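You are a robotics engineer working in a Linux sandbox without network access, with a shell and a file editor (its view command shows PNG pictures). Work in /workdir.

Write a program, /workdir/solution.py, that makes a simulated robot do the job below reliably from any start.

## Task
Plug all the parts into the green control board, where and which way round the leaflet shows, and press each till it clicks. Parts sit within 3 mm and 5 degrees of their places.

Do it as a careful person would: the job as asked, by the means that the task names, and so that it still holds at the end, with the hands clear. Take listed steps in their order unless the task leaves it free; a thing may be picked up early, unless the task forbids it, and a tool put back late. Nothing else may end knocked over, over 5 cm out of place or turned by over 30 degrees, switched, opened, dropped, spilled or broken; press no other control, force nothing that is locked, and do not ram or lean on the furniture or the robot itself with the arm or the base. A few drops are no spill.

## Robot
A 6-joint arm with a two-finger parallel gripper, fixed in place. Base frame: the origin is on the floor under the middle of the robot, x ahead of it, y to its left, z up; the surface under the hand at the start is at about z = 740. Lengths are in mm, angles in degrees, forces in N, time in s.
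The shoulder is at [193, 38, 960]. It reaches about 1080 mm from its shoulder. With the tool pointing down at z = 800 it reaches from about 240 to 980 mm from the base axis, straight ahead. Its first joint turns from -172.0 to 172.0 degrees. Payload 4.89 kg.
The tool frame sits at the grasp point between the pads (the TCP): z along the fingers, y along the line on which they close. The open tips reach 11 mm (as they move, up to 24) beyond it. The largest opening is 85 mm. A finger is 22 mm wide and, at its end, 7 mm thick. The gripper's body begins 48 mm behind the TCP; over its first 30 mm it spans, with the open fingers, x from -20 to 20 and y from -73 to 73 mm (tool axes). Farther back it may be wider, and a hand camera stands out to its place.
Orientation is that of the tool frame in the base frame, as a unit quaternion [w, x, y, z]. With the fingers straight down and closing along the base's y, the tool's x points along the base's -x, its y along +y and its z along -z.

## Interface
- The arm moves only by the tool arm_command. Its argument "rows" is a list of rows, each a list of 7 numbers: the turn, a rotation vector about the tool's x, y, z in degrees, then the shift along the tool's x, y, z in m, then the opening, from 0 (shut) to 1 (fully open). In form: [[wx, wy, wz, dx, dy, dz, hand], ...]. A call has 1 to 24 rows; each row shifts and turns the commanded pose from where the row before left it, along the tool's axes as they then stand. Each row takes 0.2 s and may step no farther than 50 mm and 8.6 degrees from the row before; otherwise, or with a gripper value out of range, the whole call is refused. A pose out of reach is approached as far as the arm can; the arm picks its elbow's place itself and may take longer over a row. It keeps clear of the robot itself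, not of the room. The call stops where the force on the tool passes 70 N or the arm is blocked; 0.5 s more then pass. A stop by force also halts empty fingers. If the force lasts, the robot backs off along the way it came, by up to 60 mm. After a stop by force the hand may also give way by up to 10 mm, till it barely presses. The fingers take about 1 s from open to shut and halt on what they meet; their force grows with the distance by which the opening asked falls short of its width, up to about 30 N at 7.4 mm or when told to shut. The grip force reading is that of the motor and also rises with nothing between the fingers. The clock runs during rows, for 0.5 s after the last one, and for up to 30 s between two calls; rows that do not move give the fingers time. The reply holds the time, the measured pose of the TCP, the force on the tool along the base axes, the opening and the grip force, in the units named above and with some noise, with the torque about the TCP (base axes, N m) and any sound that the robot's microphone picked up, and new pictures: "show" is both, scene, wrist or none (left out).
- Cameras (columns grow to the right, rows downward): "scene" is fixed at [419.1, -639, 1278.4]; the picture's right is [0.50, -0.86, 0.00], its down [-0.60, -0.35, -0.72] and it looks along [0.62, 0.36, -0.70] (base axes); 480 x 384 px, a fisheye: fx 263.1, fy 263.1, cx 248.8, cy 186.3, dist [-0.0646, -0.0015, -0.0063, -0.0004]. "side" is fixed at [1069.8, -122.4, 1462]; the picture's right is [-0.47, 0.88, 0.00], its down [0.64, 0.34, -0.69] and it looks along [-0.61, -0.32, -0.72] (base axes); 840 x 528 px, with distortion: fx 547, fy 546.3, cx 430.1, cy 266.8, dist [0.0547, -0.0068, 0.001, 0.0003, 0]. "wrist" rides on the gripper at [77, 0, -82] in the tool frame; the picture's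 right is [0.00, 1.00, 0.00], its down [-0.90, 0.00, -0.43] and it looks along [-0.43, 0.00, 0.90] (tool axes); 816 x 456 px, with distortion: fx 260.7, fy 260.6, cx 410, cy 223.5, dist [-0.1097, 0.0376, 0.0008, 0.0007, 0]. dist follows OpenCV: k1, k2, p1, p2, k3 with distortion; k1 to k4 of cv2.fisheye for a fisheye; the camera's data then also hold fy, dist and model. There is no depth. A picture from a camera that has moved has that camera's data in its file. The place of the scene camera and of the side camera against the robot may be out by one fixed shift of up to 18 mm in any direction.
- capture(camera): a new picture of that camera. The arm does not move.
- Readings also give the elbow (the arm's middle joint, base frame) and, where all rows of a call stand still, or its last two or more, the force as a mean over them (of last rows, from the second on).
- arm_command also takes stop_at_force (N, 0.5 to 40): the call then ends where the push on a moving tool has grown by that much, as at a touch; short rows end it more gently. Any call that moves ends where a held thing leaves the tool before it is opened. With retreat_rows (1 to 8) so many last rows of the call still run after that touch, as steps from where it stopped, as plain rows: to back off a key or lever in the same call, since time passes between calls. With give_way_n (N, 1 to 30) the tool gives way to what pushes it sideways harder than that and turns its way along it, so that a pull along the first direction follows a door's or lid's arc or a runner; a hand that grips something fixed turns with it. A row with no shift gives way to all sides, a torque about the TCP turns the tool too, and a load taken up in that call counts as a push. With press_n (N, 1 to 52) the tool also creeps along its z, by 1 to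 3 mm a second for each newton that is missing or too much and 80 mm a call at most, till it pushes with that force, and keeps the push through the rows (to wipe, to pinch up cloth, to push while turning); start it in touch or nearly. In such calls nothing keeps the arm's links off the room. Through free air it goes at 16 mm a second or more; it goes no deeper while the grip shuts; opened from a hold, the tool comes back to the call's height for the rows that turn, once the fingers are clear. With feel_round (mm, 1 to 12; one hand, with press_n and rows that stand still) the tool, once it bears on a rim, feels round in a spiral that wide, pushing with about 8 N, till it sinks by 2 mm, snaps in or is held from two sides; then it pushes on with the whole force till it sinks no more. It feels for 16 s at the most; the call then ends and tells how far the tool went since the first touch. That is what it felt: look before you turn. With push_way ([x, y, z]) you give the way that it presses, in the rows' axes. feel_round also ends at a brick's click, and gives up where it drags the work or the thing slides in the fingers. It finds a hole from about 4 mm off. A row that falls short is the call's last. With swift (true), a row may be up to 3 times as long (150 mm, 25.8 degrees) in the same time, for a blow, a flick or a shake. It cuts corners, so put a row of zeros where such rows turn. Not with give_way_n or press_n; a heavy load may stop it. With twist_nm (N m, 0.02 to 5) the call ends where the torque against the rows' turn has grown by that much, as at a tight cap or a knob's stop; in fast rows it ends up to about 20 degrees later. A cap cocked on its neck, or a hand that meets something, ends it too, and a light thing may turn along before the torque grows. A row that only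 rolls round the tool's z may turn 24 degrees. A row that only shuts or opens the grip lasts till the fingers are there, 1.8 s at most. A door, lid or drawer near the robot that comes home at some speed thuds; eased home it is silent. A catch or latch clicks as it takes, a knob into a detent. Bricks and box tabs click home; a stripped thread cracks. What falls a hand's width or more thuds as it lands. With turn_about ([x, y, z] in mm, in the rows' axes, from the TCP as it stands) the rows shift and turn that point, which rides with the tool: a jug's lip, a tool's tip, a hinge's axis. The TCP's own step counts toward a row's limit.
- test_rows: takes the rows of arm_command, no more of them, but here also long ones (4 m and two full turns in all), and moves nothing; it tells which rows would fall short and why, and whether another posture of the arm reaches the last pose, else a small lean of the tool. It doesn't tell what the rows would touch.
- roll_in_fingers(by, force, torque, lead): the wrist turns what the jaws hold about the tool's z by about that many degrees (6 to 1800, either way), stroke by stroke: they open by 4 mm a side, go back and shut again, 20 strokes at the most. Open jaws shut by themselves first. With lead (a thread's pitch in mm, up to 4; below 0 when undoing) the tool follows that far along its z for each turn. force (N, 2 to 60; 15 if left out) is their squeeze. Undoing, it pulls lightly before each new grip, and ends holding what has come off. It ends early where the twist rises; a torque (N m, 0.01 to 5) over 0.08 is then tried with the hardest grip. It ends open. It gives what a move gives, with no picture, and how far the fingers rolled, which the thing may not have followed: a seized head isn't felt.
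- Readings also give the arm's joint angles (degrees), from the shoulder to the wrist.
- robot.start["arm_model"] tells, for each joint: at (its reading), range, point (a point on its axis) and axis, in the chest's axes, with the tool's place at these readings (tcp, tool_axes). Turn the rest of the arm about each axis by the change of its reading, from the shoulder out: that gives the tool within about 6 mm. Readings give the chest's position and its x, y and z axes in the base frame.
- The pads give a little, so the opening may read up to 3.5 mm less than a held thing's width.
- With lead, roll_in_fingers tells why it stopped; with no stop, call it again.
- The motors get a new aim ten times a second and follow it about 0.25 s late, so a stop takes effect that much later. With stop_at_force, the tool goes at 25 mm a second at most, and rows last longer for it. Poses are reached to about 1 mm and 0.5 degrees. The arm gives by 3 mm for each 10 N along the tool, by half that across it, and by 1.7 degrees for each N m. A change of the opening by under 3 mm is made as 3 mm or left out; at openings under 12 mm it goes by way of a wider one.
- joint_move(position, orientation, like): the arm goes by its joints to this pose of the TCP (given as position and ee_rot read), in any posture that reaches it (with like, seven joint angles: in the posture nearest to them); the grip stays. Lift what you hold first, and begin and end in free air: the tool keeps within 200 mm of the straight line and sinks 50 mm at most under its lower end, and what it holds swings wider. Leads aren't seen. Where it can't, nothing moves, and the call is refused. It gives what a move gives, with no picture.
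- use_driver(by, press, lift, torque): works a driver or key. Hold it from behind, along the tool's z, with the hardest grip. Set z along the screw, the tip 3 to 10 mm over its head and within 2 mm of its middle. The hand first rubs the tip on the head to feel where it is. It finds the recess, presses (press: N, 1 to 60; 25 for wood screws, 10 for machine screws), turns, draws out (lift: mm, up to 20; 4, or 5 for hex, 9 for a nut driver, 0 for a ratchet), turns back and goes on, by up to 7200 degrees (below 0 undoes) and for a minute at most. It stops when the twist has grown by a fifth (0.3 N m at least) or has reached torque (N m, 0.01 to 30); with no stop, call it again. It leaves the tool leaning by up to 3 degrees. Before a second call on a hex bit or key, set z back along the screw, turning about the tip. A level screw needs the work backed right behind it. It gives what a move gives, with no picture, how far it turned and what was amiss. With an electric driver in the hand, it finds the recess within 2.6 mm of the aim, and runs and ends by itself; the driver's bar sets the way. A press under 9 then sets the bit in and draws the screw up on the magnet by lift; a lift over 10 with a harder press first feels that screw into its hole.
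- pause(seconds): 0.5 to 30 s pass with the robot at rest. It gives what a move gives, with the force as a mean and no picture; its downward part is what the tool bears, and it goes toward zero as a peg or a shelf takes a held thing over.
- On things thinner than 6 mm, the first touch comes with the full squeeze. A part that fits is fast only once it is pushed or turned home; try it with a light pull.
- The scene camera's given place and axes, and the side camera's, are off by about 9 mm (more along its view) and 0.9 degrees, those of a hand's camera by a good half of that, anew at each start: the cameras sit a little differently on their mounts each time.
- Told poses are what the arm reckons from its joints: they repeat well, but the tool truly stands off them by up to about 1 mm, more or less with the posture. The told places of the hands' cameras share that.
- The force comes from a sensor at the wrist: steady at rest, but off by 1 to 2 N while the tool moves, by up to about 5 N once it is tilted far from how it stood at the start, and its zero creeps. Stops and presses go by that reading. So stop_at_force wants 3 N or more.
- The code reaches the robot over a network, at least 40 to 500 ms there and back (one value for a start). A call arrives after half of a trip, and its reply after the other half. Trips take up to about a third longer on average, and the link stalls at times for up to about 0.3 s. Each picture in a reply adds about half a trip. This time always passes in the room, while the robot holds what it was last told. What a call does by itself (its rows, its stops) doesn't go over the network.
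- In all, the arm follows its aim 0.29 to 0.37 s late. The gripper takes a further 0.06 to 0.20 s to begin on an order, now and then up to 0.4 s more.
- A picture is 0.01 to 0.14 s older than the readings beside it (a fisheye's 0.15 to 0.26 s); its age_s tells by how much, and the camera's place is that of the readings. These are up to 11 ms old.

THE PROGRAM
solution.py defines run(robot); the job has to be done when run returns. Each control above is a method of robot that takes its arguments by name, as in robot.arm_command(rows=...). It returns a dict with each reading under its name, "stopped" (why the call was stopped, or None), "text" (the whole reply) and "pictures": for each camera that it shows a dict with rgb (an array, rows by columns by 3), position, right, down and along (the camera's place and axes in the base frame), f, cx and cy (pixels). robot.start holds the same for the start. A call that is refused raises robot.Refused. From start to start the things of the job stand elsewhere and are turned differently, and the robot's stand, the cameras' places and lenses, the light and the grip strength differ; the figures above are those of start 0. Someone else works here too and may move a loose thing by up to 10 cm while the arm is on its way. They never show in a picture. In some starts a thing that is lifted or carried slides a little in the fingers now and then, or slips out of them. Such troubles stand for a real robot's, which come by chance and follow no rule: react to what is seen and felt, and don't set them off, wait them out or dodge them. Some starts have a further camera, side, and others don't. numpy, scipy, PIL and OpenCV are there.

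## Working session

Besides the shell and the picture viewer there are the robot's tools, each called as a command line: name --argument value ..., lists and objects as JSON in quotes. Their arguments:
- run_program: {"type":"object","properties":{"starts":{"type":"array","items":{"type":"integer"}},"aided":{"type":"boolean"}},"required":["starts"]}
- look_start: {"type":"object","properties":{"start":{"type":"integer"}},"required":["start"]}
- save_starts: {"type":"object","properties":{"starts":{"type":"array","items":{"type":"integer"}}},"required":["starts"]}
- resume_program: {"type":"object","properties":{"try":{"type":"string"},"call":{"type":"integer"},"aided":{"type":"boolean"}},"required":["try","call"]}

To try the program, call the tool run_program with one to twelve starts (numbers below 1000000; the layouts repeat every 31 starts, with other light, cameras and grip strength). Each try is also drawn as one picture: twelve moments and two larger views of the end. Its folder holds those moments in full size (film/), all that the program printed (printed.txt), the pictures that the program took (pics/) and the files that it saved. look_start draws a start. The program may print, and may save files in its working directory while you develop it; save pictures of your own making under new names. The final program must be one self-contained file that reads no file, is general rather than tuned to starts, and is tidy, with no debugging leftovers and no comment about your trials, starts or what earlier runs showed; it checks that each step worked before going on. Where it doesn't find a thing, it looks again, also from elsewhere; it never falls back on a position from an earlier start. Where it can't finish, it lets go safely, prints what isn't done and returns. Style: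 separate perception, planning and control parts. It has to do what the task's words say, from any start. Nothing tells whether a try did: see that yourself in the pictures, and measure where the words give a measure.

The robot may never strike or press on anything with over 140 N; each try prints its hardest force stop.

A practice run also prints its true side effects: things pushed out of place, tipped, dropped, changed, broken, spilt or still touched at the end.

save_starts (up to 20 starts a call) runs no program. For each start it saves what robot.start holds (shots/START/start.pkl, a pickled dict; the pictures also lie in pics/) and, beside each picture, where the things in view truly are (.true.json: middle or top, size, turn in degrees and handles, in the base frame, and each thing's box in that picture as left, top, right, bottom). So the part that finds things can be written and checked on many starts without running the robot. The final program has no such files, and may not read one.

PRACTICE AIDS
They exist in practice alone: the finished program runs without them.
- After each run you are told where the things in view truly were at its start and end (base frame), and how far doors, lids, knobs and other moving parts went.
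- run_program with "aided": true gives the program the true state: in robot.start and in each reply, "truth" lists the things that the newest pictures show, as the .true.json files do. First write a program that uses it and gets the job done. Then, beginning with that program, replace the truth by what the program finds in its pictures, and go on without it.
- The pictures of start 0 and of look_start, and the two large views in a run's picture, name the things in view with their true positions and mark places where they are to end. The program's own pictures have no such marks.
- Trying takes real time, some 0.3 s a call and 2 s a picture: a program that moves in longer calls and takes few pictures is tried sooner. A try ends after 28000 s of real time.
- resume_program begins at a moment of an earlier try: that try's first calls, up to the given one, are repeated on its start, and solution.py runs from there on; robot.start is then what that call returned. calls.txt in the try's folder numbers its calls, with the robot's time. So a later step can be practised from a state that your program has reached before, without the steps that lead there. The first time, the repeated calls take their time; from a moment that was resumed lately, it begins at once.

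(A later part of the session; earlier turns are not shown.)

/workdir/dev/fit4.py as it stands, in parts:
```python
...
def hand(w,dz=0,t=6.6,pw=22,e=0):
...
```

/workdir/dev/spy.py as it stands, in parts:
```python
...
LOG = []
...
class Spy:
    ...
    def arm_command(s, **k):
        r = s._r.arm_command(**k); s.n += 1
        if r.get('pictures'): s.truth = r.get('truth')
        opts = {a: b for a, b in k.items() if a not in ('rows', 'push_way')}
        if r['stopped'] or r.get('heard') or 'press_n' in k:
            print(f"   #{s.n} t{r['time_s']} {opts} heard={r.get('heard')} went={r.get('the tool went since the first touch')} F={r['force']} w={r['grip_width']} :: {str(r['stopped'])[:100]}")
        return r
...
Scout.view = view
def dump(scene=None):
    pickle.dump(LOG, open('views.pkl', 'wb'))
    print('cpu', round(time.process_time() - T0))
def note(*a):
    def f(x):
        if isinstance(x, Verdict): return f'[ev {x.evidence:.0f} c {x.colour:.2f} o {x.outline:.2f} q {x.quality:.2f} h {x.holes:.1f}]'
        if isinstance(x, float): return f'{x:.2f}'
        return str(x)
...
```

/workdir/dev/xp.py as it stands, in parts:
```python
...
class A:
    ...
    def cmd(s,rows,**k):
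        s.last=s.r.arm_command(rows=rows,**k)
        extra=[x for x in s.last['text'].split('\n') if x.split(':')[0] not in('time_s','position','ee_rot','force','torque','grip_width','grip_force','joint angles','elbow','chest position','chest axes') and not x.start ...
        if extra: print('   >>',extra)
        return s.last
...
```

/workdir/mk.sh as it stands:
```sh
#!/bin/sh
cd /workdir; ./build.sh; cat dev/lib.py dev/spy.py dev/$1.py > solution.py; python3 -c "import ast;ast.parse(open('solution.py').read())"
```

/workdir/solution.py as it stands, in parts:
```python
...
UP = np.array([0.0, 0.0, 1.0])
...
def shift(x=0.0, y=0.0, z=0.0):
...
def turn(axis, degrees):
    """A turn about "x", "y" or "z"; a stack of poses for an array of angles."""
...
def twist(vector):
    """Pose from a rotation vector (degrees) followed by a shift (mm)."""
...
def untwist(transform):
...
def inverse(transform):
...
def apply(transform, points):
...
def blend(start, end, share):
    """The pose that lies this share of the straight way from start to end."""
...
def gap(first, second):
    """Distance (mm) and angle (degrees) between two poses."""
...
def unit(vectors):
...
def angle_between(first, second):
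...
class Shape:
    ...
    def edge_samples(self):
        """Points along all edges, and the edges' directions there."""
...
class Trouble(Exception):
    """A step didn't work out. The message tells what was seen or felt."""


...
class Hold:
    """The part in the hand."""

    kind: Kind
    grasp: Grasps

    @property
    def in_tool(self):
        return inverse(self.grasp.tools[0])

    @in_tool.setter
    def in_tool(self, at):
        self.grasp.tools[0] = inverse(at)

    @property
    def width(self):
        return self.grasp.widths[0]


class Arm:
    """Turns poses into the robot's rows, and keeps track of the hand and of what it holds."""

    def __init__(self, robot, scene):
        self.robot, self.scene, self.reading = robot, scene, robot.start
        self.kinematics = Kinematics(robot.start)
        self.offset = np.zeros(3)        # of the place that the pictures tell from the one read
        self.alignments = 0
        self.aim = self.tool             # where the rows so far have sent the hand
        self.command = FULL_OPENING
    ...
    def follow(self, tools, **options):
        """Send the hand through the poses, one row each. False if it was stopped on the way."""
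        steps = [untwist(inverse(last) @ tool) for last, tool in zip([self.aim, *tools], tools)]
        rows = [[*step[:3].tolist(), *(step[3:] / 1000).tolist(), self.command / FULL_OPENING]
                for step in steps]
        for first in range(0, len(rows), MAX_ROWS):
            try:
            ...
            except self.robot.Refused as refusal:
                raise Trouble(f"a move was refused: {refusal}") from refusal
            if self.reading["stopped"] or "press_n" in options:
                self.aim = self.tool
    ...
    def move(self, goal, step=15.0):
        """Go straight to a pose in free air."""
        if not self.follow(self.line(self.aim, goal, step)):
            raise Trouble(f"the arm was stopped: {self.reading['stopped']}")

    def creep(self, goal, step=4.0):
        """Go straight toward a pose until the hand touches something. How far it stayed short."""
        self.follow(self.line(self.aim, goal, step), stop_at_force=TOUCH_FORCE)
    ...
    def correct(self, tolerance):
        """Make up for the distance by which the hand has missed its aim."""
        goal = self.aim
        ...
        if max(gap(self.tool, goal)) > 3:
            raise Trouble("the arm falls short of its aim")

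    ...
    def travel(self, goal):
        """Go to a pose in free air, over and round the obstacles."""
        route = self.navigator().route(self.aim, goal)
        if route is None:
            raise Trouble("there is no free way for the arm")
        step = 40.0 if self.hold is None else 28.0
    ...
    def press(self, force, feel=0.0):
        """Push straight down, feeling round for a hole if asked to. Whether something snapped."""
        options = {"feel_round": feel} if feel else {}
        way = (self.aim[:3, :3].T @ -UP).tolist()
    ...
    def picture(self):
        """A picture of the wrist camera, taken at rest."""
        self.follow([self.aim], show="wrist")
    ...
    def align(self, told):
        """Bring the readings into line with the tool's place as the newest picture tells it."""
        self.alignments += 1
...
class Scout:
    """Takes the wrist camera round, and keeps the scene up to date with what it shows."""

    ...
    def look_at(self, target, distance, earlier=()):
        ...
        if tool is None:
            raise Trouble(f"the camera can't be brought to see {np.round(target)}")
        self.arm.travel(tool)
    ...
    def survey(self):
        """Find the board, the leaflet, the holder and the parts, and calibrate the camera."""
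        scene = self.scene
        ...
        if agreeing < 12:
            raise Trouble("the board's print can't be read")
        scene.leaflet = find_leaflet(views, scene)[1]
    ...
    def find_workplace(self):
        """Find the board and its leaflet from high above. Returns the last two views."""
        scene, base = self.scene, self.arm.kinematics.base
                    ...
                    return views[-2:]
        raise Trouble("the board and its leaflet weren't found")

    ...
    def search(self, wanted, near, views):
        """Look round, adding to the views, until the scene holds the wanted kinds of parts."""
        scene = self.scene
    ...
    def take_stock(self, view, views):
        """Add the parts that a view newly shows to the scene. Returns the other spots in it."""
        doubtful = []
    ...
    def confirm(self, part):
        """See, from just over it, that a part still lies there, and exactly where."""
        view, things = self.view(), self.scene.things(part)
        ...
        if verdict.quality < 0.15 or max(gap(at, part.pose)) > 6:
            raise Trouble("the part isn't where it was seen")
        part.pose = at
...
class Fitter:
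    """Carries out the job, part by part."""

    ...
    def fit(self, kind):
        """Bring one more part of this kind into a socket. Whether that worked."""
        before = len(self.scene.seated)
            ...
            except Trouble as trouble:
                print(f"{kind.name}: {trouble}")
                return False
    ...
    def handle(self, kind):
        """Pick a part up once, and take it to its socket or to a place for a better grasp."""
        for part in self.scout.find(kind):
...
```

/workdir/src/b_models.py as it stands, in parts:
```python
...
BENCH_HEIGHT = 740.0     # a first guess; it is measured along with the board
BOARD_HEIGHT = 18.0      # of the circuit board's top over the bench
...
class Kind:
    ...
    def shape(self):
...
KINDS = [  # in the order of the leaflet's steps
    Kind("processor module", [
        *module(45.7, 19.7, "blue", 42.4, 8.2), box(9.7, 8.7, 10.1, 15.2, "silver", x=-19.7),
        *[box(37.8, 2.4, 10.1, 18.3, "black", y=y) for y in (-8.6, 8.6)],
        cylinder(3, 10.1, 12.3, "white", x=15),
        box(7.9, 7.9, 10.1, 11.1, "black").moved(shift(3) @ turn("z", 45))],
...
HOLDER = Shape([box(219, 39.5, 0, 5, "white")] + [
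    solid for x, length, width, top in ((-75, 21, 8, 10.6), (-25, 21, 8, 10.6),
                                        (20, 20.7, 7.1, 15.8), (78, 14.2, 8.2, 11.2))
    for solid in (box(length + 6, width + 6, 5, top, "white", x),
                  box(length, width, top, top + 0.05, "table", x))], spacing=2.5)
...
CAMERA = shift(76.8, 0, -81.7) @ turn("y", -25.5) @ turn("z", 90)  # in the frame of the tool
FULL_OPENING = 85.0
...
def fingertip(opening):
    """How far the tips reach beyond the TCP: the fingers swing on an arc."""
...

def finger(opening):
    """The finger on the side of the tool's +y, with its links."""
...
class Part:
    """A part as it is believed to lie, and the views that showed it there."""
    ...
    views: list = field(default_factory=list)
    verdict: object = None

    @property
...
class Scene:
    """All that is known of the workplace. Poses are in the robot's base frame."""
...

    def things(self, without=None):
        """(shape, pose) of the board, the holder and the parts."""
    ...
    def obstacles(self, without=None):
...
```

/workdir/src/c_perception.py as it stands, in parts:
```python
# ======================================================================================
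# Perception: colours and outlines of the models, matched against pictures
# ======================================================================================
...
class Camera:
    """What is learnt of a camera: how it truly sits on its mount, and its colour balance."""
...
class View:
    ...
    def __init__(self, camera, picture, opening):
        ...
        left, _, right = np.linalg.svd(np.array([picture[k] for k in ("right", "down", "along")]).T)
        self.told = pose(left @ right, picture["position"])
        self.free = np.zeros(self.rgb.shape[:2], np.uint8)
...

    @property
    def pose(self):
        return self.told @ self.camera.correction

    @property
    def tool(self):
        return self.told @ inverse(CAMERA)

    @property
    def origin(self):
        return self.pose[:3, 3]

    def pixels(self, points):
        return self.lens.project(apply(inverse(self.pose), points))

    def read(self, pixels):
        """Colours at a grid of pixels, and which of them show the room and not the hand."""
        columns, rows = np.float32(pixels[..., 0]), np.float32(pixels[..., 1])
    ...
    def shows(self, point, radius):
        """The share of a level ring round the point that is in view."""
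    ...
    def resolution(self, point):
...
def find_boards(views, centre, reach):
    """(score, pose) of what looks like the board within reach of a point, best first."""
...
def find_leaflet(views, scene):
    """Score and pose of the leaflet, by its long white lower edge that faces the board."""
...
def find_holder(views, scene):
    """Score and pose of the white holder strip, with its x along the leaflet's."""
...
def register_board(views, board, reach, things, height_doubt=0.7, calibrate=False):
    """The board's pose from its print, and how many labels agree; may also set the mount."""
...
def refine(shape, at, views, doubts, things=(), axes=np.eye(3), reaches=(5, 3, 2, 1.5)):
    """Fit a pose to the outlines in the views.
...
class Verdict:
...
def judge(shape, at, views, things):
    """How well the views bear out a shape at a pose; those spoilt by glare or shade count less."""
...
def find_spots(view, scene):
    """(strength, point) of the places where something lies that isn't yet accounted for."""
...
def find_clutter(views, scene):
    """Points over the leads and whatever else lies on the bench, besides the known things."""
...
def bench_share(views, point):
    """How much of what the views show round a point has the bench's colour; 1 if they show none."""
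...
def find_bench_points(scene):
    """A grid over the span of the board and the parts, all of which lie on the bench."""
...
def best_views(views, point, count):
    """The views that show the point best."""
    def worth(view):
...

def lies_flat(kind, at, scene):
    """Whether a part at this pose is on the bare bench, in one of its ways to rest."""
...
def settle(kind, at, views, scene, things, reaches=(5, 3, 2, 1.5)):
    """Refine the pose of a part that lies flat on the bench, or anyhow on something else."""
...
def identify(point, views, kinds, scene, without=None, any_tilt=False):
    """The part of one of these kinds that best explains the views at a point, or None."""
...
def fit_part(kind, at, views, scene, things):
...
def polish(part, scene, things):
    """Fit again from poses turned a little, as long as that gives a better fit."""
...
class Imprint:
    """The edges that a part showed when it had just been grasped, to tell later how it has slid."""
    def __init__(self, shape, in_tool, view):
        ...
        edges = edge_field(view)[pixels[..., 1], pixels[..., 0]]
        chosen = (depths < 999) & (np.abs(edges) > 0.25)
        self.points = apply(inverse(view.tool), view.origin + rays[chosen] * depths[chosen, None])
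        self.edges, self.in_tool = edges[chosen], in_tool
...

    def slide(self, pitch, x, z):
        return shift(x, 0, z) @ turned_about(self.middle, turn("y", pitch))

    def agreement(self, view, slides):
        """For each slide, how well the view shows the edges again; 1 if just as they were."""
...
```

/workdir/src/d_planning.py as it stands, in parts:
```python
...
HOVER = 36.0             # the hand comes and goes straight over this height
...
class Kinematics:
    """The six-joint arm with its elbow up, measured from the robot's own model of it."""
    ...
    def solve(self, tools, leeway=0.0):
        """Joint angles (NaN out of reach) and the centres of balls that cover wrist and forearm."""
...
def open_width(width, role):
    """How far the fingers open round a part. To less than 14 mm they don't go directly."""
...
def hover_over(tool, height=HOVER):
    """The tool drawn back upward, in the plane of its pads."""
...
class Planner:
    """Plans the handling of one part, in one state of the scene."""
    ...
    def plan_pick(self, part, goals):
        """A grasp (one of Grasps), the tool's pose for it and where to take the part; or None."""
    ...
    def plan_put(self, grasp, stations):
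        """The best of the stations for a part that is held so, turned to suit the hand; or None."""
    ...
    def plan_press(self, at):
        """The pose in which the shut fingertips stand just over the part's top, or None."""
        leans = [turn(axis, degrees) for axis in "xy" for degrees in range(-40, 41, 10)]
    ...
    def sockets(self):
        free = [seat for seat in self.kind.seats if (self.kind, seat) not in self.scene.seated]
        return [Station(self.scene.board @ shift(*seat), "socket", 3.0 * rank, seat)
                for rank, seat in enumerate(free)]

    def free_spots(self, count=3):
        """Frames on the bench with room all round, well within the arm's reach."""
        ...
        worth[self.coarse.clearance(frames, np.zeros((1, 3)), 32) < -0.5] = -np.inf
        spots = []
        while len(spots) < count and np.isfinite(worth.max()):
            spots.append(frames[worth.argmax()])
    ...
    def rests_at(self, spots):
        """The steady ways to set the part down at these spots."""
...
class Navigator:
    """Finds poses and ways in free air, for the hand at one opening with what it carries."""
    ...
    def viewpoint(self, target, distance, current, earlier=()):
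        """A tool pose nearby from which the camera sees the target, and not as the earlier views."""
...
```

```bash
cd /workdir && python3 - <<'EOF'
p='src/c_perception.py'; s=open(p).read()
s=s.replace('''        chosen = (depths < 999) & (np.abs(edges) > 0.25)
''','''        chosen = (depths < 999) & (np.abs(edges) > 0.25) & (pixels[..., 0] % 2 == 0)
''')
a=s.index('    def slide(self, pitch, x, z):'); b=s.index('    def agreement(self')
s=s[:a]+'''    def locate(self, view):
        """The part's pose in the tool's frame now, and how well the view agrees with that.

        Between the pads it can turn about the tool's y, and slide across or along the line of sight.
        """
        along = unit((self.middle - CAMERA[:3, 3]) * (1, 0, 1))
        across = np.cross((0, 1, 0), along)
        best = np.zeros(3)
        for steps, counts in (((10, 0.5, 3), (3, 30, 4)), ((2, 0.15, 0.7), (4, 8, 4))):
            ranges = [np.arange(-count, count + 1) * step for step, count in zip(steps, counts)]
            trials = best + np.array(list(product(*ranges)))
            slides = shift(*self.middle) @ turn("y", trials[:, 0]) @ shift(*-self.middle)
            slides[:, :3, 3] += trials[:, 1:] @ [across, along]
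            scores = self.agreement(view, slides)
            chosen = (scores - np.abs(trials) @ (0.012, 0.004, 0.015)).argmax()
            best = trials[chosen]
        return slides[chosen] @ self.in_tool, scores[chosen]

'''+s[b:]
open(p,'w').write(s)
EOF
cat > src/e_control.py <<'EOF'


# ======================================================================================
# Control: the arm, looking round, and the job itself
# ======================================================================================

MAX_ROWS = 24
TOUCH_FORCE = 4.0                    # ends a careful move
GUIDE_FORCE = 10.0                   # lets a part find its way into a socket
PRESS_FORCES = (20.0, 30.0, 42.0)    # tried in turn until the part clicks
HANDLINGS = 12                       # of one part, before it is given up
BARE_SPOT = (45.0, -25.0, 0.0)       # on the board, with room for the fingertips


class Trouble(Exception):
    """A step didn't work out. The message tells what was seen or felt."""


@dataclass
class Hold:
    """The part in the hand."""

    kind: Kind
    grasp: Grasps
    imprint: Imprint = None

    @property
    def in_tool(self):
        return inverse(self.grasp.tools[0])

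    @in_tool.setter
    def in_tool(self, at):
        self.grasp.tools[0] = inverse(at)

    @property
    def width(self):
        return self.grasp.widths[0]


class Arm:
    """Turns poses into the robot's rows, and keeps track of the hand and of what it holds."""

    def __init__(self, robot, scene):
        self.robot, self.scene, self.reading = robot, scene, robot.start
        self.kinematics = Kinematics(robot.start)
        self.offset = np.zeros(3)        # of the place that the pictures tell from the one read
        self.alignments = 0
        self.aim = self.tool             # where the rows so far have sent the hand
        self.command = FULL_OPENING
        self.hold = None
        self.clicks = 0

    @property
    def tool(self):
        w, x, y, z = self.reading["ee_rot"]
        return pose(Rotation.from_quat((x, y, z, w)).as_matrix(), self.reading["position"] + self.offset)

    @property
    def opening(self):
        return float(np.clip(self.reading["grip_width"], 0, FULL_OPENING))

    def follow(self, tools, **options):
        """Send the hand through the poses, one row each. False if it was stopped on the way."""
        steps = [untwist(inverse(last) @ tool) for last, tool in zip([self.aim, *tools], tools)]
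        rows = [[*step[:3].tolist(), *(step[3:] / 1000).tolist(), self.command / FULL_OPENING]
                for step in steps]
        for first in range(0, len(rows), MAX_ROWS):
            try:
                self.reading = self.robot.arm_command(rows=rows[first:first + MAX_ROWS], **options)
            except self.robot.Refused as refusal:
                raise Trouble(f"a move was refused: {refusal}") from refusal
            self.clicks += any(sound in str(self.reading.get("heard")) for sound in ("snap", "click"))
            stopped = self.reading["stopped"]
            self.aim = self.tool if stopped or "press_n" in options else tools[:first + MAX_ROWS][-1]
            if self.hold is not None and (self.opening < 2 or "left the tool" in str(stopped)):
                self.hold = None
                raise Trouble("the part has slipped out of the fingers")
            if stopped:
                return False
        return True

    @staticmethod
    def line(start, goal, step):
        distance, angle = gap(start, goal)
        count = max(1, int(np.ceil(max(distance / step, angle / 7))))
        return [blend(start, goal, (index + 1) / count) for index in range(count)]

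    def move(self, goal, step=15.0):
        """Go straight to a pose in free air."""
        if not self.follow(self.line(self.aim, goal, step)):
            raise Trouble(f"the arm was stopped: {self.reading['stopped']}")

    def creep(self, goal, step=4.0):
        """Go straight toward a pose until the hand touches something. How far it stayed short."""
        self.follow(self.line(self.aim, goal, step), stop_at_force=TOUCH_FORCE)
        return gap(self.aim, goal)[0]

    def correct(self, tolerance):
        """Make up for the distance by which the hand has missed its aim."""
        goal = self.aim
        for _ in range(3):
            if max(gap(self.tool, goal)) < tolerance:
                return
            self.aim = blend(goal, self.tool, 0.7 if max(gap(self.tool, goal)) < 1 else 1.0)
            self.move(goal)
        if max(gap(self.tool, goal)) > 3:
            raise Trouble("the arm falls short of its aim")

    def navigator(self):
        load = np.zeros((0, 3))
        if self.hold is not None:
            load = apply(self.hold.in_tool, self.hold.kind.shape.corners)
        return Navigator(self.kinematics, self.scene, max(self.opening, self.command), load)

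    def travel(self, goal):
        """Go to a pose in free air, over and round the obstacles."""
        route = self.navigator().route(self.aim, goal)
        if route is None:
            raise Trouble("there is no free way for the arm")
        step = 40.0 if self.hold is None else 28.0
        tools = self.line(self.aim, route[0], 15) + [route[0]] if gap(self.aim, route[0])[0] > 1 else []
        for tool, following in zip(route, route[1:]):
            distance, angle = gap(tools[-1] if tools else self.aim, following)
            if distance > step or angle > 8:
                tools.append(tool)
        tools += [route[-1]] * 2 + self.line(route[-1], goal, 15)
        if not self.follow(tools):
            raise Trouble(f"the arm was stopped: {self.reading['stopped']}")
        self.correct(1.5)

    def set_opening(self, opening):
        self.command = float(np.clip(opening, 0, FULL_OPENING))
        self.follow([self.aim] * 2)

    def touch_down(self, depth):
        """Lower the fingertips until they touch. Their height then, or None if nothing was there."""
        if self.follow(self.line(self.aim, shift(z=-depth) @ self.aim, 0.6), stop_at_force=TOUCH_FORCE):
            return None
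        return lowest_tip(self.tool, self.opening)

    def press(self, force, feel=0.0):
        """Push straight down with this force, first feeling round for a hole if asked to."""
        options = {"feel_round": feel} if feel else {}
        way = (self.aim[:3, :3].T @ -UP).tolist()
        self.follow([self.aim] * (2 if feel else 6), press_n=force, push_way=way, **options)

    def press_home(self):
        """Push ever harder until it clicks, then ease off. Whether it did click."""
        before = self.clicks
        for force in PRESS_FORCES:
            if self.clicks == before:
                self.press(force)
        self.press(1.0)
        return self.clicks > before

    def weight(self):
        """What pulls the tool down, as the sensor reads it at rest."""
        self.follow([self.aim] * 4)
        return -self.reading["mean force"][2]

    def picture(self):
        """A picture of the wrist camera, taken at rest."""
        self.follow([self.aim], show="wrist")
        return self.reading["pictures"]["wrist"]

    def align(self, told):
        """Bring the readings into line with the tool's place as the newest picture tells it."""
        self.alignments += 1
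        change = (told - self.tool)[:3, 3] / self.alignments
        self.offset, self.aim = self.offset + change, shift(*change) @ self.aim


class Scout:
    """Takes the wrist camera round, and keeps the scene up to date with what it shows."""

    def __init__(self, arm, scene):
        self.arm, self.scene, self.camera = arm, scene, Camera()

    def view(self):
        view = self.camera.view(self.arm.picture(), self.arm.opening, self.scene)
        self.arm.align(view.tool)
        return view

    def look_at(self, target, distance, earlier=()):
        if self.arm.hold is None:
            self.arm.command = FULL_OPENING
        tool = self.arm.navigator().viewpoint(target, distance, self.arm.aim, earlier)
        if tool is None:
            raise Trouble(f"the camera can't be brought to see {np.round(target)}")
        self.arm.travel(tool)
        return self.view()

    # ---- the workplace ----

    def survey(self):
        """Find the board, the leaflet, the holder and the parts, and calibrate the camera."""
        scene = self.scene
        views = self.find_workplace()
        for _ in range(6):
            views.append(self.look_at(scene.board[:3, 3], 180, views[2:]))
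            scene.board, agreeing = register_board(views[2:], scene.board, 14, scene.things(), 10, True)
        if agreeing < 12:
            raise Trouble("the board's print can't be read")
        scene.board[2, 3] = self.feel_board()
        scene.board, agreeing = register_board(views[2:], scene.board, 5, scene.things(), 0.05, True)
        note("calibrated", agreeing, untwist(self.camera.correction), scene.board[:3, 3])
        scene.leaflet = find_leaflet(views, scene)[1]
        self.place_holder(views)
        self.search([kind for kind in KINDS for _ in kind.seats], scene.bench[:3, 3], views)
        scene.clutter, scene.bench_points = find_clutter(views, scene), find_bench_points(scene)

    def find_workplace(self):
        """Find the board and its leaflet from high above. Returns the last two views."""
        scene, base = self.scene, self.arm.kinematics.base
        pictures = self.arm.robot.start["pictures"]
        fixed = [Camera().view(picture, None) for name, picture in pictures.items() if name != "wrist"]
        sighted = sorted((found for view in fixed for found in find_boards([view], base, 1000)[:2]),
                         key=lambda found: -found[0])
        ring = [turn("z", bearing) @ shift(700, 0, BENCH_HEIGHT + BOARD_HEIGHT)
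                for bearing in (0, -30, -60, 30, 60, -90, 90)]
        for scene.board in [at for score, at in sighted if score > 0.5] + ring:
            views = []
            for _ in range(4):
                try:
                    views.append(self.look_at(scene.board[:3, 3], 400, views))
                except Trouble:
                    break
                score, board = find_boards(views, scene.board[:3, 3], 260)[0]
                if score < 0.55:
                    break
                scene.board = board
                fit, leaflet = find_leaflet(views, scene)
                if len(views) > 1 and fit > 0.42:
                    scene.leaflet = leaflet
                    return views[-2:]
        raise Trouble("the board and its leaflet weren't found")

    def feel_board(self):
        """The height of the circuit board, by a light touch of the shut fingertips."""
        arm, board = self.arm, self.scene.board
        tools = board @ shift(*BARE_SPOT) @ turn("z", [0, 180]) @ turn("y", 180) @ shift(z=-fingertip(0))
        rolls = np.abs(arm.kinematics.solve(shift(z=HOVER) @ tools)[0][:, 5])
        if np.isnan(rolls).all():
            return board[2, 3]
        tool = tools[np.nanargmin(rolls)]
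        arm.command = 0.0
        arm.travel(hover_over(tool))
        self.check_board(self.view())
        touched = arm.creep(shift(z=4) @ tool) > 1 or None
        height = None if touched else arm.touch_down(8)
        note("felt", height, board[2, 3])
        arm.move(hover_over(tool))
        return board[2, 3] if height is None else height

    def check_board(self, view):
        """Update the board's pose from a close view. Whether the view shows it where it was."""
        scene, hold = self.scene, self.arm.hold
        things = scene.things() + ([(hold.kind.shape, view.tool @ hold.in_tool)] if hold else [])
        board, agreeing = register_board([view], scene.board, 4, things)
        note("board", untwist(inverse(scene.board) @ board)[2:], agreeing)
        if agreeing:
            scene.board = board
        return agreeing > 0

    def refind_board(self):
        """Look for the board from above, near where it was."""
        scene, views = self.scene, []
        for distance in (200, 260, 330, 330):
            views.append(self.look_at(scene.board[:3, 3], distance, views))
            for board in (scene.board, find_boards(views, scene.board[:3, 3], 130)[0][1]):
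                board[2, 3] = scene.board[2, 3]
                board, agreeing = register_board(views, board, 12, [], 0.3)
                note("refind", untwist(inverse(scene.board) @ board)[2:], agreeing)
                if agreeing >= 3:
                    scene.board = board
                    return
        raise Trouble("the board isn't where it was")

    def place_holder(self, views):
        score, holder = find_holder(views, self.scene)
        self.scene.holder = None
        if score > 0.25:
            close = best_views(views, holder[:3, 3], 4)
            self.scene.holder = refine(HOLDER, holder, close, (0.1, 0.1, 5, 8, 8, 0.3), self.scene.things())

    # ---- loose parts ----

    def search(self, wanted, near, views):
        """Look round, adding to the views, until the scene holds the wanted kinds of parts."""
        scene = self.scene
        grid = apply(scene.leaflet, list(product(range(-360, 361, 120), range(-480, 1, 110), [0])))
        grid = list(grid[np.argsort(norm(grid - near, axis=1))])
        spots, visited = [], []
        for view in views:
            spots += self.take_stock(view, views, wanted)
        for _ in range(30):
            missing = Counter(wanted) - Counter(part.kind for part in scene.loose)
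            spots = [(strength, point) for strength, point in spots if not self.explained(point)
                     and all(norm(point - other) > 25 for other in visited)]
            strength, target = max(spots, key=lambda spot: spot[0] - norm(spot[1] - near) / 2500,
                                   default=(0, None))
            grid = [point for point in grid if all(norm(point - other) > 25 for other in visited)
                    and not any(v.resolution(point) > 0.8 and v.shows(point, 60) > 0.7 for v in views)
                    and bench_share(views, point) > 0.2]
            if not missing:
                return
            if strength < 0.42 and grid:
                target = grid[0]
            if target is None:
                return
            visited.append(target)
            try:
                views.append(self.look_at(target, 190, best_views(views, target, 2)))
            except Trouble:
                continue
            spots += self.take_stock(views[-1], views, wanted)

    def explained(self, point):
        return any(norm(part.middle - point) < part.kind.shape.radius for part in self.scene.loose)

    def take_stock(self, view, views, wanted):
        """Add the parts that a view newly shows to the scene. Returns the other spots in it."""
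        scene, doubtful = self.scene, []
        for strength, point in find_spots(view, scene):
            if self.explained(point):
                continue
            part = None
            if view.resolution(point) > 0.85 and view in best_views(views, point, 2):
                part = identify(point, views, scene.unfitted, scene)
                missing = list(Counter(wanted) - Counter(other.kind for other in scene.loose))
                if len(missing) < 3 and (part is None or not part.verdict.convincing):
                    part = identify(point, views, missing, scene, any_tilt=True)
            if part is not None and part.verdict.convincing:
                note("found", part.kind.name, part.middle, part.verdict)
                self.admit(part)
            else:
                doubtful.append((strength, point))
        return doubtful

    def admit(self, part):
        """Add a part to the scene. Of two that would take up the same room, the likelier stays."""
        scene = self.scene
        rivals = [other for other in scene.loose if overlap(part, other) > 0.12]
        scene.loose = [other for other in scene.loose if other not in rivals]
        rivals = [polish(fit_part(other.kind, other.pose, part.views, scene, scene.things()), scene, scene.things())
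                  for other in [part, *rivals]] if rivals else [part]
        scene.loose.append(max(rivals, key=lambda other: other.verdict.score))

    def find(self, kind):
        """The loose parts of a kind, one after the other, each just seen where it lies."""
        scene, near, views = self.scene, self.arm.tool[:3, 3], []
        for attempt in range(4):
            seen = False
            for part in sorted((part for part in scene.loose if part.kind is kind),
                               key=lambda part: -part.verdict.score):
                near, views = part.middle, []
                found = self.study(part, views)
                if found is not None and found.kind is kind:
                    seen = True
                    yield found
            if seen:
                return
            if attempt == 2:
                for part in list(scene.loose):
                    self.study(part, [])
            near = np.r_[near[:2], scene.bench[2, 3]]
            views = [*views, self.look_at(near, 230, views)]
            if not self.check_board(views[-1]):
                self.refind_board()
            self.search([kind], near, views)

    def study(self, part, views):
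        """Look at a part afresh from several sides, and replace it by what lies there, if any."""
        scene = self.scene
        views.append(self.look_at(part.middle, 145))
        things = scene.things(part)
        for kinds, any_tilt in (([part.kind], False), ([part.kind], True), (scene.unfitted, False)):
            views.append(self.look_at(part.middle, 145, views))
            found = [fit_part(part.kind, part.pose, views[-3:], scene, things),
                     identify(part.middle, views, kinds, scene, part, any_tilt or not
                              lies_flat(part.kind, part.pose, scene) and len(kinds) == 1)]
            best = polish(max(filter(None, found), key=lambda other: other.verdict.score), scene, things)
            note("study", best.kind.name, best.verdict, "up", best.pose[2, :3], "moved", gap(best.pose, part.pose)[0])
            if best.verdict.quality > 0.3 or best.verdict.evidence < 50:
                break
        scene.loose.remove(part)
        if not best.verdict.convincing:
            return None
        scene.loose.append(best)
        return best

    def confirm(self, part):
        """See, from just over it, that a part still lies there, and exactly where."""
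        view, things = self.view(), self.scene.things(part)
        views = [view] if lies_flat(part.kind, part.pose, self.scene) else [view, *part.views]
        at = settle(part.kind, part.pose, views, self.scene, things, (3, 2, 1.5))
        verdict = judge(part.kind.shape, at, [view], things)
        note("confirm", untwist(inverse(part.pose) @ at), verdict)
        if verdict.outline < 0.25 or max(gap(at, part.pose)) > 5:
            raise Trouble("the part isn't where it was seen")
        part.pose = at

    def check_hold(self, view):
        """Update the held part's pose in the hand. How far it has slid since the last check."""
        hold = self.arm.hold
        at, agreement = hold.imprint.locate(view)
        corners = hold.kind.shape.corners
        slid = norm(apply(at, corners) - apply(hold.in_tool, corners), axis=1).max()
        note("in hand", untwist(at @ inverse(hold.in_tool))[1], apply(at, hold.kind.shape.middle) - apply(hold.in_tool, hold.kind.shape.middle), agreement, "down", view.tool[2, :3] * -1)
        if agreement < 0.25:
            raise Trouble("the part has turned in the fingers")
        if slid > 0.7:
            hold.in_tool = at
        return slid


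class Fitter:
    """Carries out the job, part by part."""

    def __init__(self, robot):
        self.scene = Scene()
        self.arm = Arm(robot, self.scene)
        self.scout = Scout(self.arm, self.scene)

    def planner(self, kind, without=None):
        return Planner(self.arm.kinematics, self.scene, kind, without)

    def fit(self, kind):
        """Bring one more part of this kind into a socket. Whether that worked."""
        before = len(self.scene.seated)
        for _ in range(HANDLINGS):
            try:
                self.handle(kind)
            except Trouble as trouble:
                print(f"{kind.name}: {trouble}")
                self.free_hand()
            if len(self.scene.seated) > before:
                return True
        return False

    def handle(self, kind):
        """Pick a part up once, and take it to its socket or to a place for a better grasp."""
        part = None
        for part in self.scout.find(kind):
            seat = self.scene.seat_under(part)
            if seat is not None:
                return self.press_with_fingertips(part, seat)
            planner = self.planner(kind, part)
            plan = planner.plan_pick(part, planner.sockets())
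            if plan is not None:
                return self.carry(part, *plan)
        if part is None:
            raise Trouble("it wasn't found")
        self.make_room(part)

    def make_room(self, part):
        """Move the nearest part that can be moved away from one that can't be grasped."""
        others = [other for other in self.scene.loose if 0 < norm(other.middle - part.middle) < 130]
        for other in sorted(others, key=lambda other: norm(other.middle - part.middle)):
            other = self.scout.study(other, [])
            if other is not None:
                planner = self.planner(other.kind, other)
                plan = planner.plan_pick(other, planner.rests_at(planner.free_spots(avoid=part.middle)))
                if plan is not None:
                    return self.carry(other, *plan)
        raise Trouble("there is no way to grasp it")

    def carry(self, part, grasp, tool, station):
        note("plan", part.kind.name, station.role, grasp.widths, grasp.costs, grasp.press_costs, "lean", angle_between(tool[:3, 2], -UP),
             "then", angle_between((station.pose @ grasp.tools[0])[:3, 2], -UP), "tips", lowest_tip(tool, grasp.widths[0]) - self.scene.bench[2, 3])
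        self.pick(part, grasp, tool)
        if station.role == "socket":
            self.plug_in(station)
        else:
            self.set_down(station)

    # ---- taking a part ----

    def pick(self, part, grasp, tool):
        arm, scene, width = self.arm, self.scene, grasp.widths[0]
        from_part = inverse(part.pose) @ tool
        arm.command = open_width(width, "source")
        arm.travel(hover_over(tool))
        self.scout.confirm(part)
        tool = part.pose @ from_part
        arm.move(hover_over(tool, 24))
        arm.correct(0.5)
        if arm.creep(hover_over(tool, 2)) > 1:
            raise Trouble("the fingers met something on the way down")
        room = lowest_tip(tool, width) - scene.bench[2, 3]
        bench = arm.touch_down(4 + room) if room < 2.5 else None
        note("touch", room, None if bench is None else bench - scene.bench[2, 3])
        if bench is not None:
            if bench - scene.bench[2, 3] > 2.5:
                raise Trouble("the fingers stand on something beside the part")
            tool = shift(z=bench - scene.bench[2, 3]) @ tool
        arm.move(tool)
        arm.correct(0.5)
        arm.set_opening(0)
        note("grip", arm.opening, width, arm.reading["force"], untwist(inverse(tool) @ arm.tool))
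        if abs(arm.opening - width) > 2.5:
            raise Trouble(f"the fingers closed to {arm.opening:.1f} mm, not {width:.1f}")
        scene.loose.remove(part)
        hold = arm.hold = Hold(part.kind, grasp)
        hold.in_tool = twist(untwist(inverse(arm.tool) @ tool) * (0, 1, 0, 1, 0, 1)) @ hold.in_tool
        hold.imprint = Imprint(part.kind.shape, hold.in_tool, self.scout.view())
        arm.move(hover_over(tool), 6)

    # ---- setting it somewhere ----

    def arrive(self, station):
        """Bring the held part over a station. Returns its pose there, and the view from above."""
        arm, hold, scene = self.arm, self.arm.hold, self.scene
        on_board = inverse(scene.board) @ station.pose
        for attempt in range(3):
            arm.travel(hover_over(station.pose @ inverse(hold.in_tool)))
            view = self.scout.view()
            slid = self.scout.check_hold(view)
            if station.role == "socket":
                before = scene.board
                if not self.scout.check_board(view) and attempt == 0:
                    self.scout.refind_board()
                station = replace(station, pose=scene.board @ on_board)
                slid = max(slid, *gap(before, scene.board))
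            wanted = hover_over(station.pose @ inverse(hold.in_tool))
            if slid > 2.5:
                station = self.planner(hold.kind).plan_put(hold.grasp, [station])
                if station is None:
                    raise Trouble("the part can't be set there as it is now held")
                on_board = inverse(scene.board) @ station.pose
                wanted = hover_over(station.pose @ inverse(hold.in_tool))
            if max(gap(arm.aim, wanted)) < 15:
                return station.pose @ inverse(hold.in_tool)
        raise Trouble("the part or its place keeps moving")

    def enter(self, tool, entry):
        """Lower the held part into a socket or pocket. How far it stays above its place."""
        arm = self.arm
        arm.move(shift(z=entry + 16) @ tool, 8)
        if arm.creep(shift(z=entry + 2.5) @ tool) > 1:
            return entry
        arm.correct(0.25)
        arm.creep(shift(z=-3) @ tool, 1.5)
        for feel in (0.0, 3.0):
            note("enter", (arm.tool - tool)[:3, 3], arm.reading["force"])
            if (arm.tool - tool)[2, 3] > 2.8:
                arm.press(GUIDE_FORCE, feel)
        return (arm.tool - tool)[2, 3]

    def plug_in(self, station):
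        arm, hold = self.arm, self.arm.hold
        on_board = inverse(self.scene.board) @ station.pose
        for _ in range(3):
            tool = self.arrive(replace(station, pose=self.scene.board @ on_board))
            clicks, weight = arm.clicks, arm.weight()
            if self.enter(tool, hold.kind.entry) < 3.5 and arm.clicks == clicks:
                arm.press_home()
            note("pressed", arm.clicks > clicks, untwist(inverse(tool) @ arm.tool)[:3], (arm.tool - tool)[:3, 3], arm.reading["force"])
            at = arm.aim
            for up in (1.5, 3):
                arm.move(shift(z=up) @ at, 1)
                note("pull", up, arm.weight() - weight, (arm.tool - at)[2, 3])
            arm.move(at, 1)
            if arm.clicks > clicks:
                self.scene.seated.append((hold.kind, station.seat))
                return self.let_go("socket")
            self.scout.view()
            arm.move(hover_over(arm.aim), 5)
        raise Trouble("the part doesn't go into its socket")

    def set_down(self, station):
        arm, hold = self.arm, self.arm.hold
        tool = self.arrive(station)
        if station.role == "pocket":
            height = self.enter(tool, 11.0)
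        else:
            arm.move(hover_over(tool, 28))
            height = arm.creep(hover_over(tool, 3))
            height = height + 3 if height > 0 else arm.creep(hover_over(tool, -3), 0.8) - 3
        note("set down", station.role, height)
        if height > 6:
            self.scene.clutter = np.vstack([self.scene.clutter, station.pose[:3, 3] + 20 * UP])
            raise Trouble("something is in the way where the part was to be set down")
        self.scene.loose.append(Part(hold.kind, arm.tool @ hold.in_tool))
        self.let_go(station.role)

    def let_go(self, role):
        arm = self.arm
        width, arm.hold = arm.hold.width, None
        arm.set_opening(open_width(width, role))
        arm.move(hover_over(arm.aim, 14), 3)
        arm.move(hover_over(arm.aim, HOVER - 14))

    def press_with_fingertips(self, part, seat):
        """Press home a part that already stands in its socket."""
        arm, scene = self.arm, self.scene
        tool = self.planner(part.kind, part).plan_press(part.pose)
        if tool is None:
            raise Trouble("the fingertips can't reach the part's top")
        arm.command = 0.0
        arm.travel(hover_over(tool))
        self.scout.confirm(part)
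        arm.creep(shift(z=-8) @ tool, 2.5)
        clicked = arm.press_home()
        proud = lowest_tip(arm.tool, 0) - scene.board[2, 3] - seat[2] - part.kind.shape.high[2]
        note("fingertips", clicked, proud)
        arm.move(hover_over(tool), 8)
        if not clicked and proud > 0.7:
            raise Trouble("the part doesn't click")
        scene.loose.remove(part)
        scene.seated.append((part.kind, seat))

    def free_hand(self):
        """After some trouble: set down what the hand holds, and rise clear."""
        arm = self.arm
        for _ in range(3):
            try:
                if arm.hold is None:
                    if arm.command == 0 and arm.opening > 2:
                        arm.set_opening(open_width(arm.opening, "source"))
                    return arm.move(hover_over(arm.aim, max(0, self.scene.bench[2, 3] + 90 - arm.aim[2, 3])), 5)
                arm.move(hover_over(arm.aim, max(0, self.scene.bench[2, 3] + 90 - arm.aim[2, 3])), 5)
                planner = self.planner(arm.hold.kind)
                station = planner.plan_put(arm.hold.grasp, planner.rests_at(planner.free_spots()))
                if station is None:
                    raise Trouble("there is nowhere to set the part down")
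                self.set_down(station)
            except Trouble as trouble:
                print(f"While freeing the hand: {trouble}")
EOF
python3 - <<'EOF'
p='/workdir/src/b_models.py'; s=open(p).read()
s=s.replace('''    verdict: object = None
''','''    verdict: object = None
''')
s=s.replace('''    def things(self, without=None):''','''    @property
    def unfitted(self):
        """The kinds of which a socket is still empty."""
        return [kind for kind in KINDS if self.free_seats(kind)]

    def free_seats(self, kind):
        return [seat for seat in kind.seats if (kind, seat) not in self.seated]

    def seat_under(self, part):
        """The free seat in whose socket the part stands the right way round, if any."""
        for seat, twin in product(self.free_seats(part.kind), part.kind.twins):
            miss = untwist(inverse(self.board @ shift(*seat)) @ part.pose @ twin)
            if norm(miss[:3]) < 12 and norm(miss[3:5]) < 2.2 and miss[5] < part.kind.entry - 2.5:
                return seat
        return None

    def things(self, without=None):''')
s=s.replace('''def finger(opening):''','''def lowest_tip(tool, opening):
    """The height of the lowest corner of the fingers' pads."""
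    pad = finger(opening)[0].corners
    return apply(tool, np.vstack([pad, pad * (1, -1, 1)]))[:, 2].min()


def finger(opening):''')
open(p,'w').write(s)
p='/workdir/src/d_planning.py'; s=open(p).read()
s=s.replace('''        free = [seat for seat in self.kind.seats if (self.kind, seat) not in self.scene.seated]
''','')
s=s.replace("for rank, seat in enumerate(free)]","for rank, seat in enumerate(self.scene.free_seats(self.kind))]")
s=s.replace("def free_spots(self, count=3):","def free_spots(self, count=3, avoid=None):")
s=s.replace('''        spots = []
        while len(spots) < count''','''        if avoid is not None:
            worth[norm(points - avoid, axis=1) < 130] = -np.inf
        spots = []
        while len(spots) < count''')
open(p,'w').write(s)
p='/workdir/src/c_perception.py'; s=open(p).read()
s=s.replace('''def lies_flat(kind, at, scene):''','''def overlap(first, second):
    """The share of one part's edges that lie well inside the other part, whichever is more."""
    return max((b.kind.shape.distance(apply(inverse(b.pose) @ a.pose, a.kind.shape.edge_samples[0])) < -0.5).mean()
               for a, b in ((first, second), (second, first)))


def lies_flat(kind, at, scene):''')
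open(p,'w').write(s)
p='/workdir/src/e_control.py'; s=open(p).read()
s=s.replace('''            for part in sorted((part for part in scene.loose if part.kind is kind),
                               key=lambda part: -part.verdict.score):''','''            for part in [part for part in reversed(scene.loose) if part.kind is kind]:''')
open(p,'w').write(s)
p='/workdir/dev/spy.py'; s=open(p).read()
s=s.replace("h {x.holes:.1f}]","f {x.faint:.2f}]")
s=s.replace("""        if r['stopped'] or r.get('heard') or 'press_n' in k:""","""        if (r['stopped'] and 'as was asked' not in r['stopped']) or r.get('heard') or k.get('press_n', 0) > 1:""")
s=s.replace("def dump(scene=None):","def dump(scene=None):\n    import resource; print('mem MB', resource.getrusage(resource.RUSAGE_SELF).ru_maxrss // 1024)")
open(p,'w').write(s)
EOF
cat > dev/m_all.py <<'EOF'
def run(robot):
    robot = Spy(robot); fitter = Fitter(robot); scene = fitter.scene; done = []
    try:
        fitter.scout.survey()
        print('mount', untwist(fitter.scout.camera.correction), 'board', untwist(scene.board)[2:], 'views', len(LOG), 't', fitter.arm.reading['time_s'])
        print('missing', [k.name for k in Counter([k for k in KINDS for _ in k.seats]) - Counter(p.kind for p in scene.loose)], 'n', len(scene.loose))
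        for kind in KINDS:
            for _ in kind.seats:
                print('==', kind.name, 'call', robot.n, 't', fitter.arm.reading['time_s'])
                done.append(fitter.fit(kind))
                if fitter.arm.hold: return
                if not done[-1]: return
        v = []
        for _ in range(2): v.append(fitter.scout.look_at(scene.board[:3, 3], 190, v))
    finally:
        print('.\n' * 700)
        dump(); print('DONE', sum(done))
EOF
sed -i 's/^HANDLINGS = 12 /HANDLINGS = 6  /' src/e_control.py
./mk.sh m_all; python3 -m pyflakes solution.py 2>/dev/null | head; grep -n "mean force" runs/00*/printed.txt | head -2
```

```text
runs/008_start0/printed.txt:1:   >> ['mean force: [0.01, 0.04, -0.02]'] ['mean force', "joints allow a turn about the tool's z of"]
runs/008_start0/printed.txt:3:   >> ['mean force: [0.02, 0.03, -0.04]'] ['mean force', "joints allow a turn about the tool's z of"]
```

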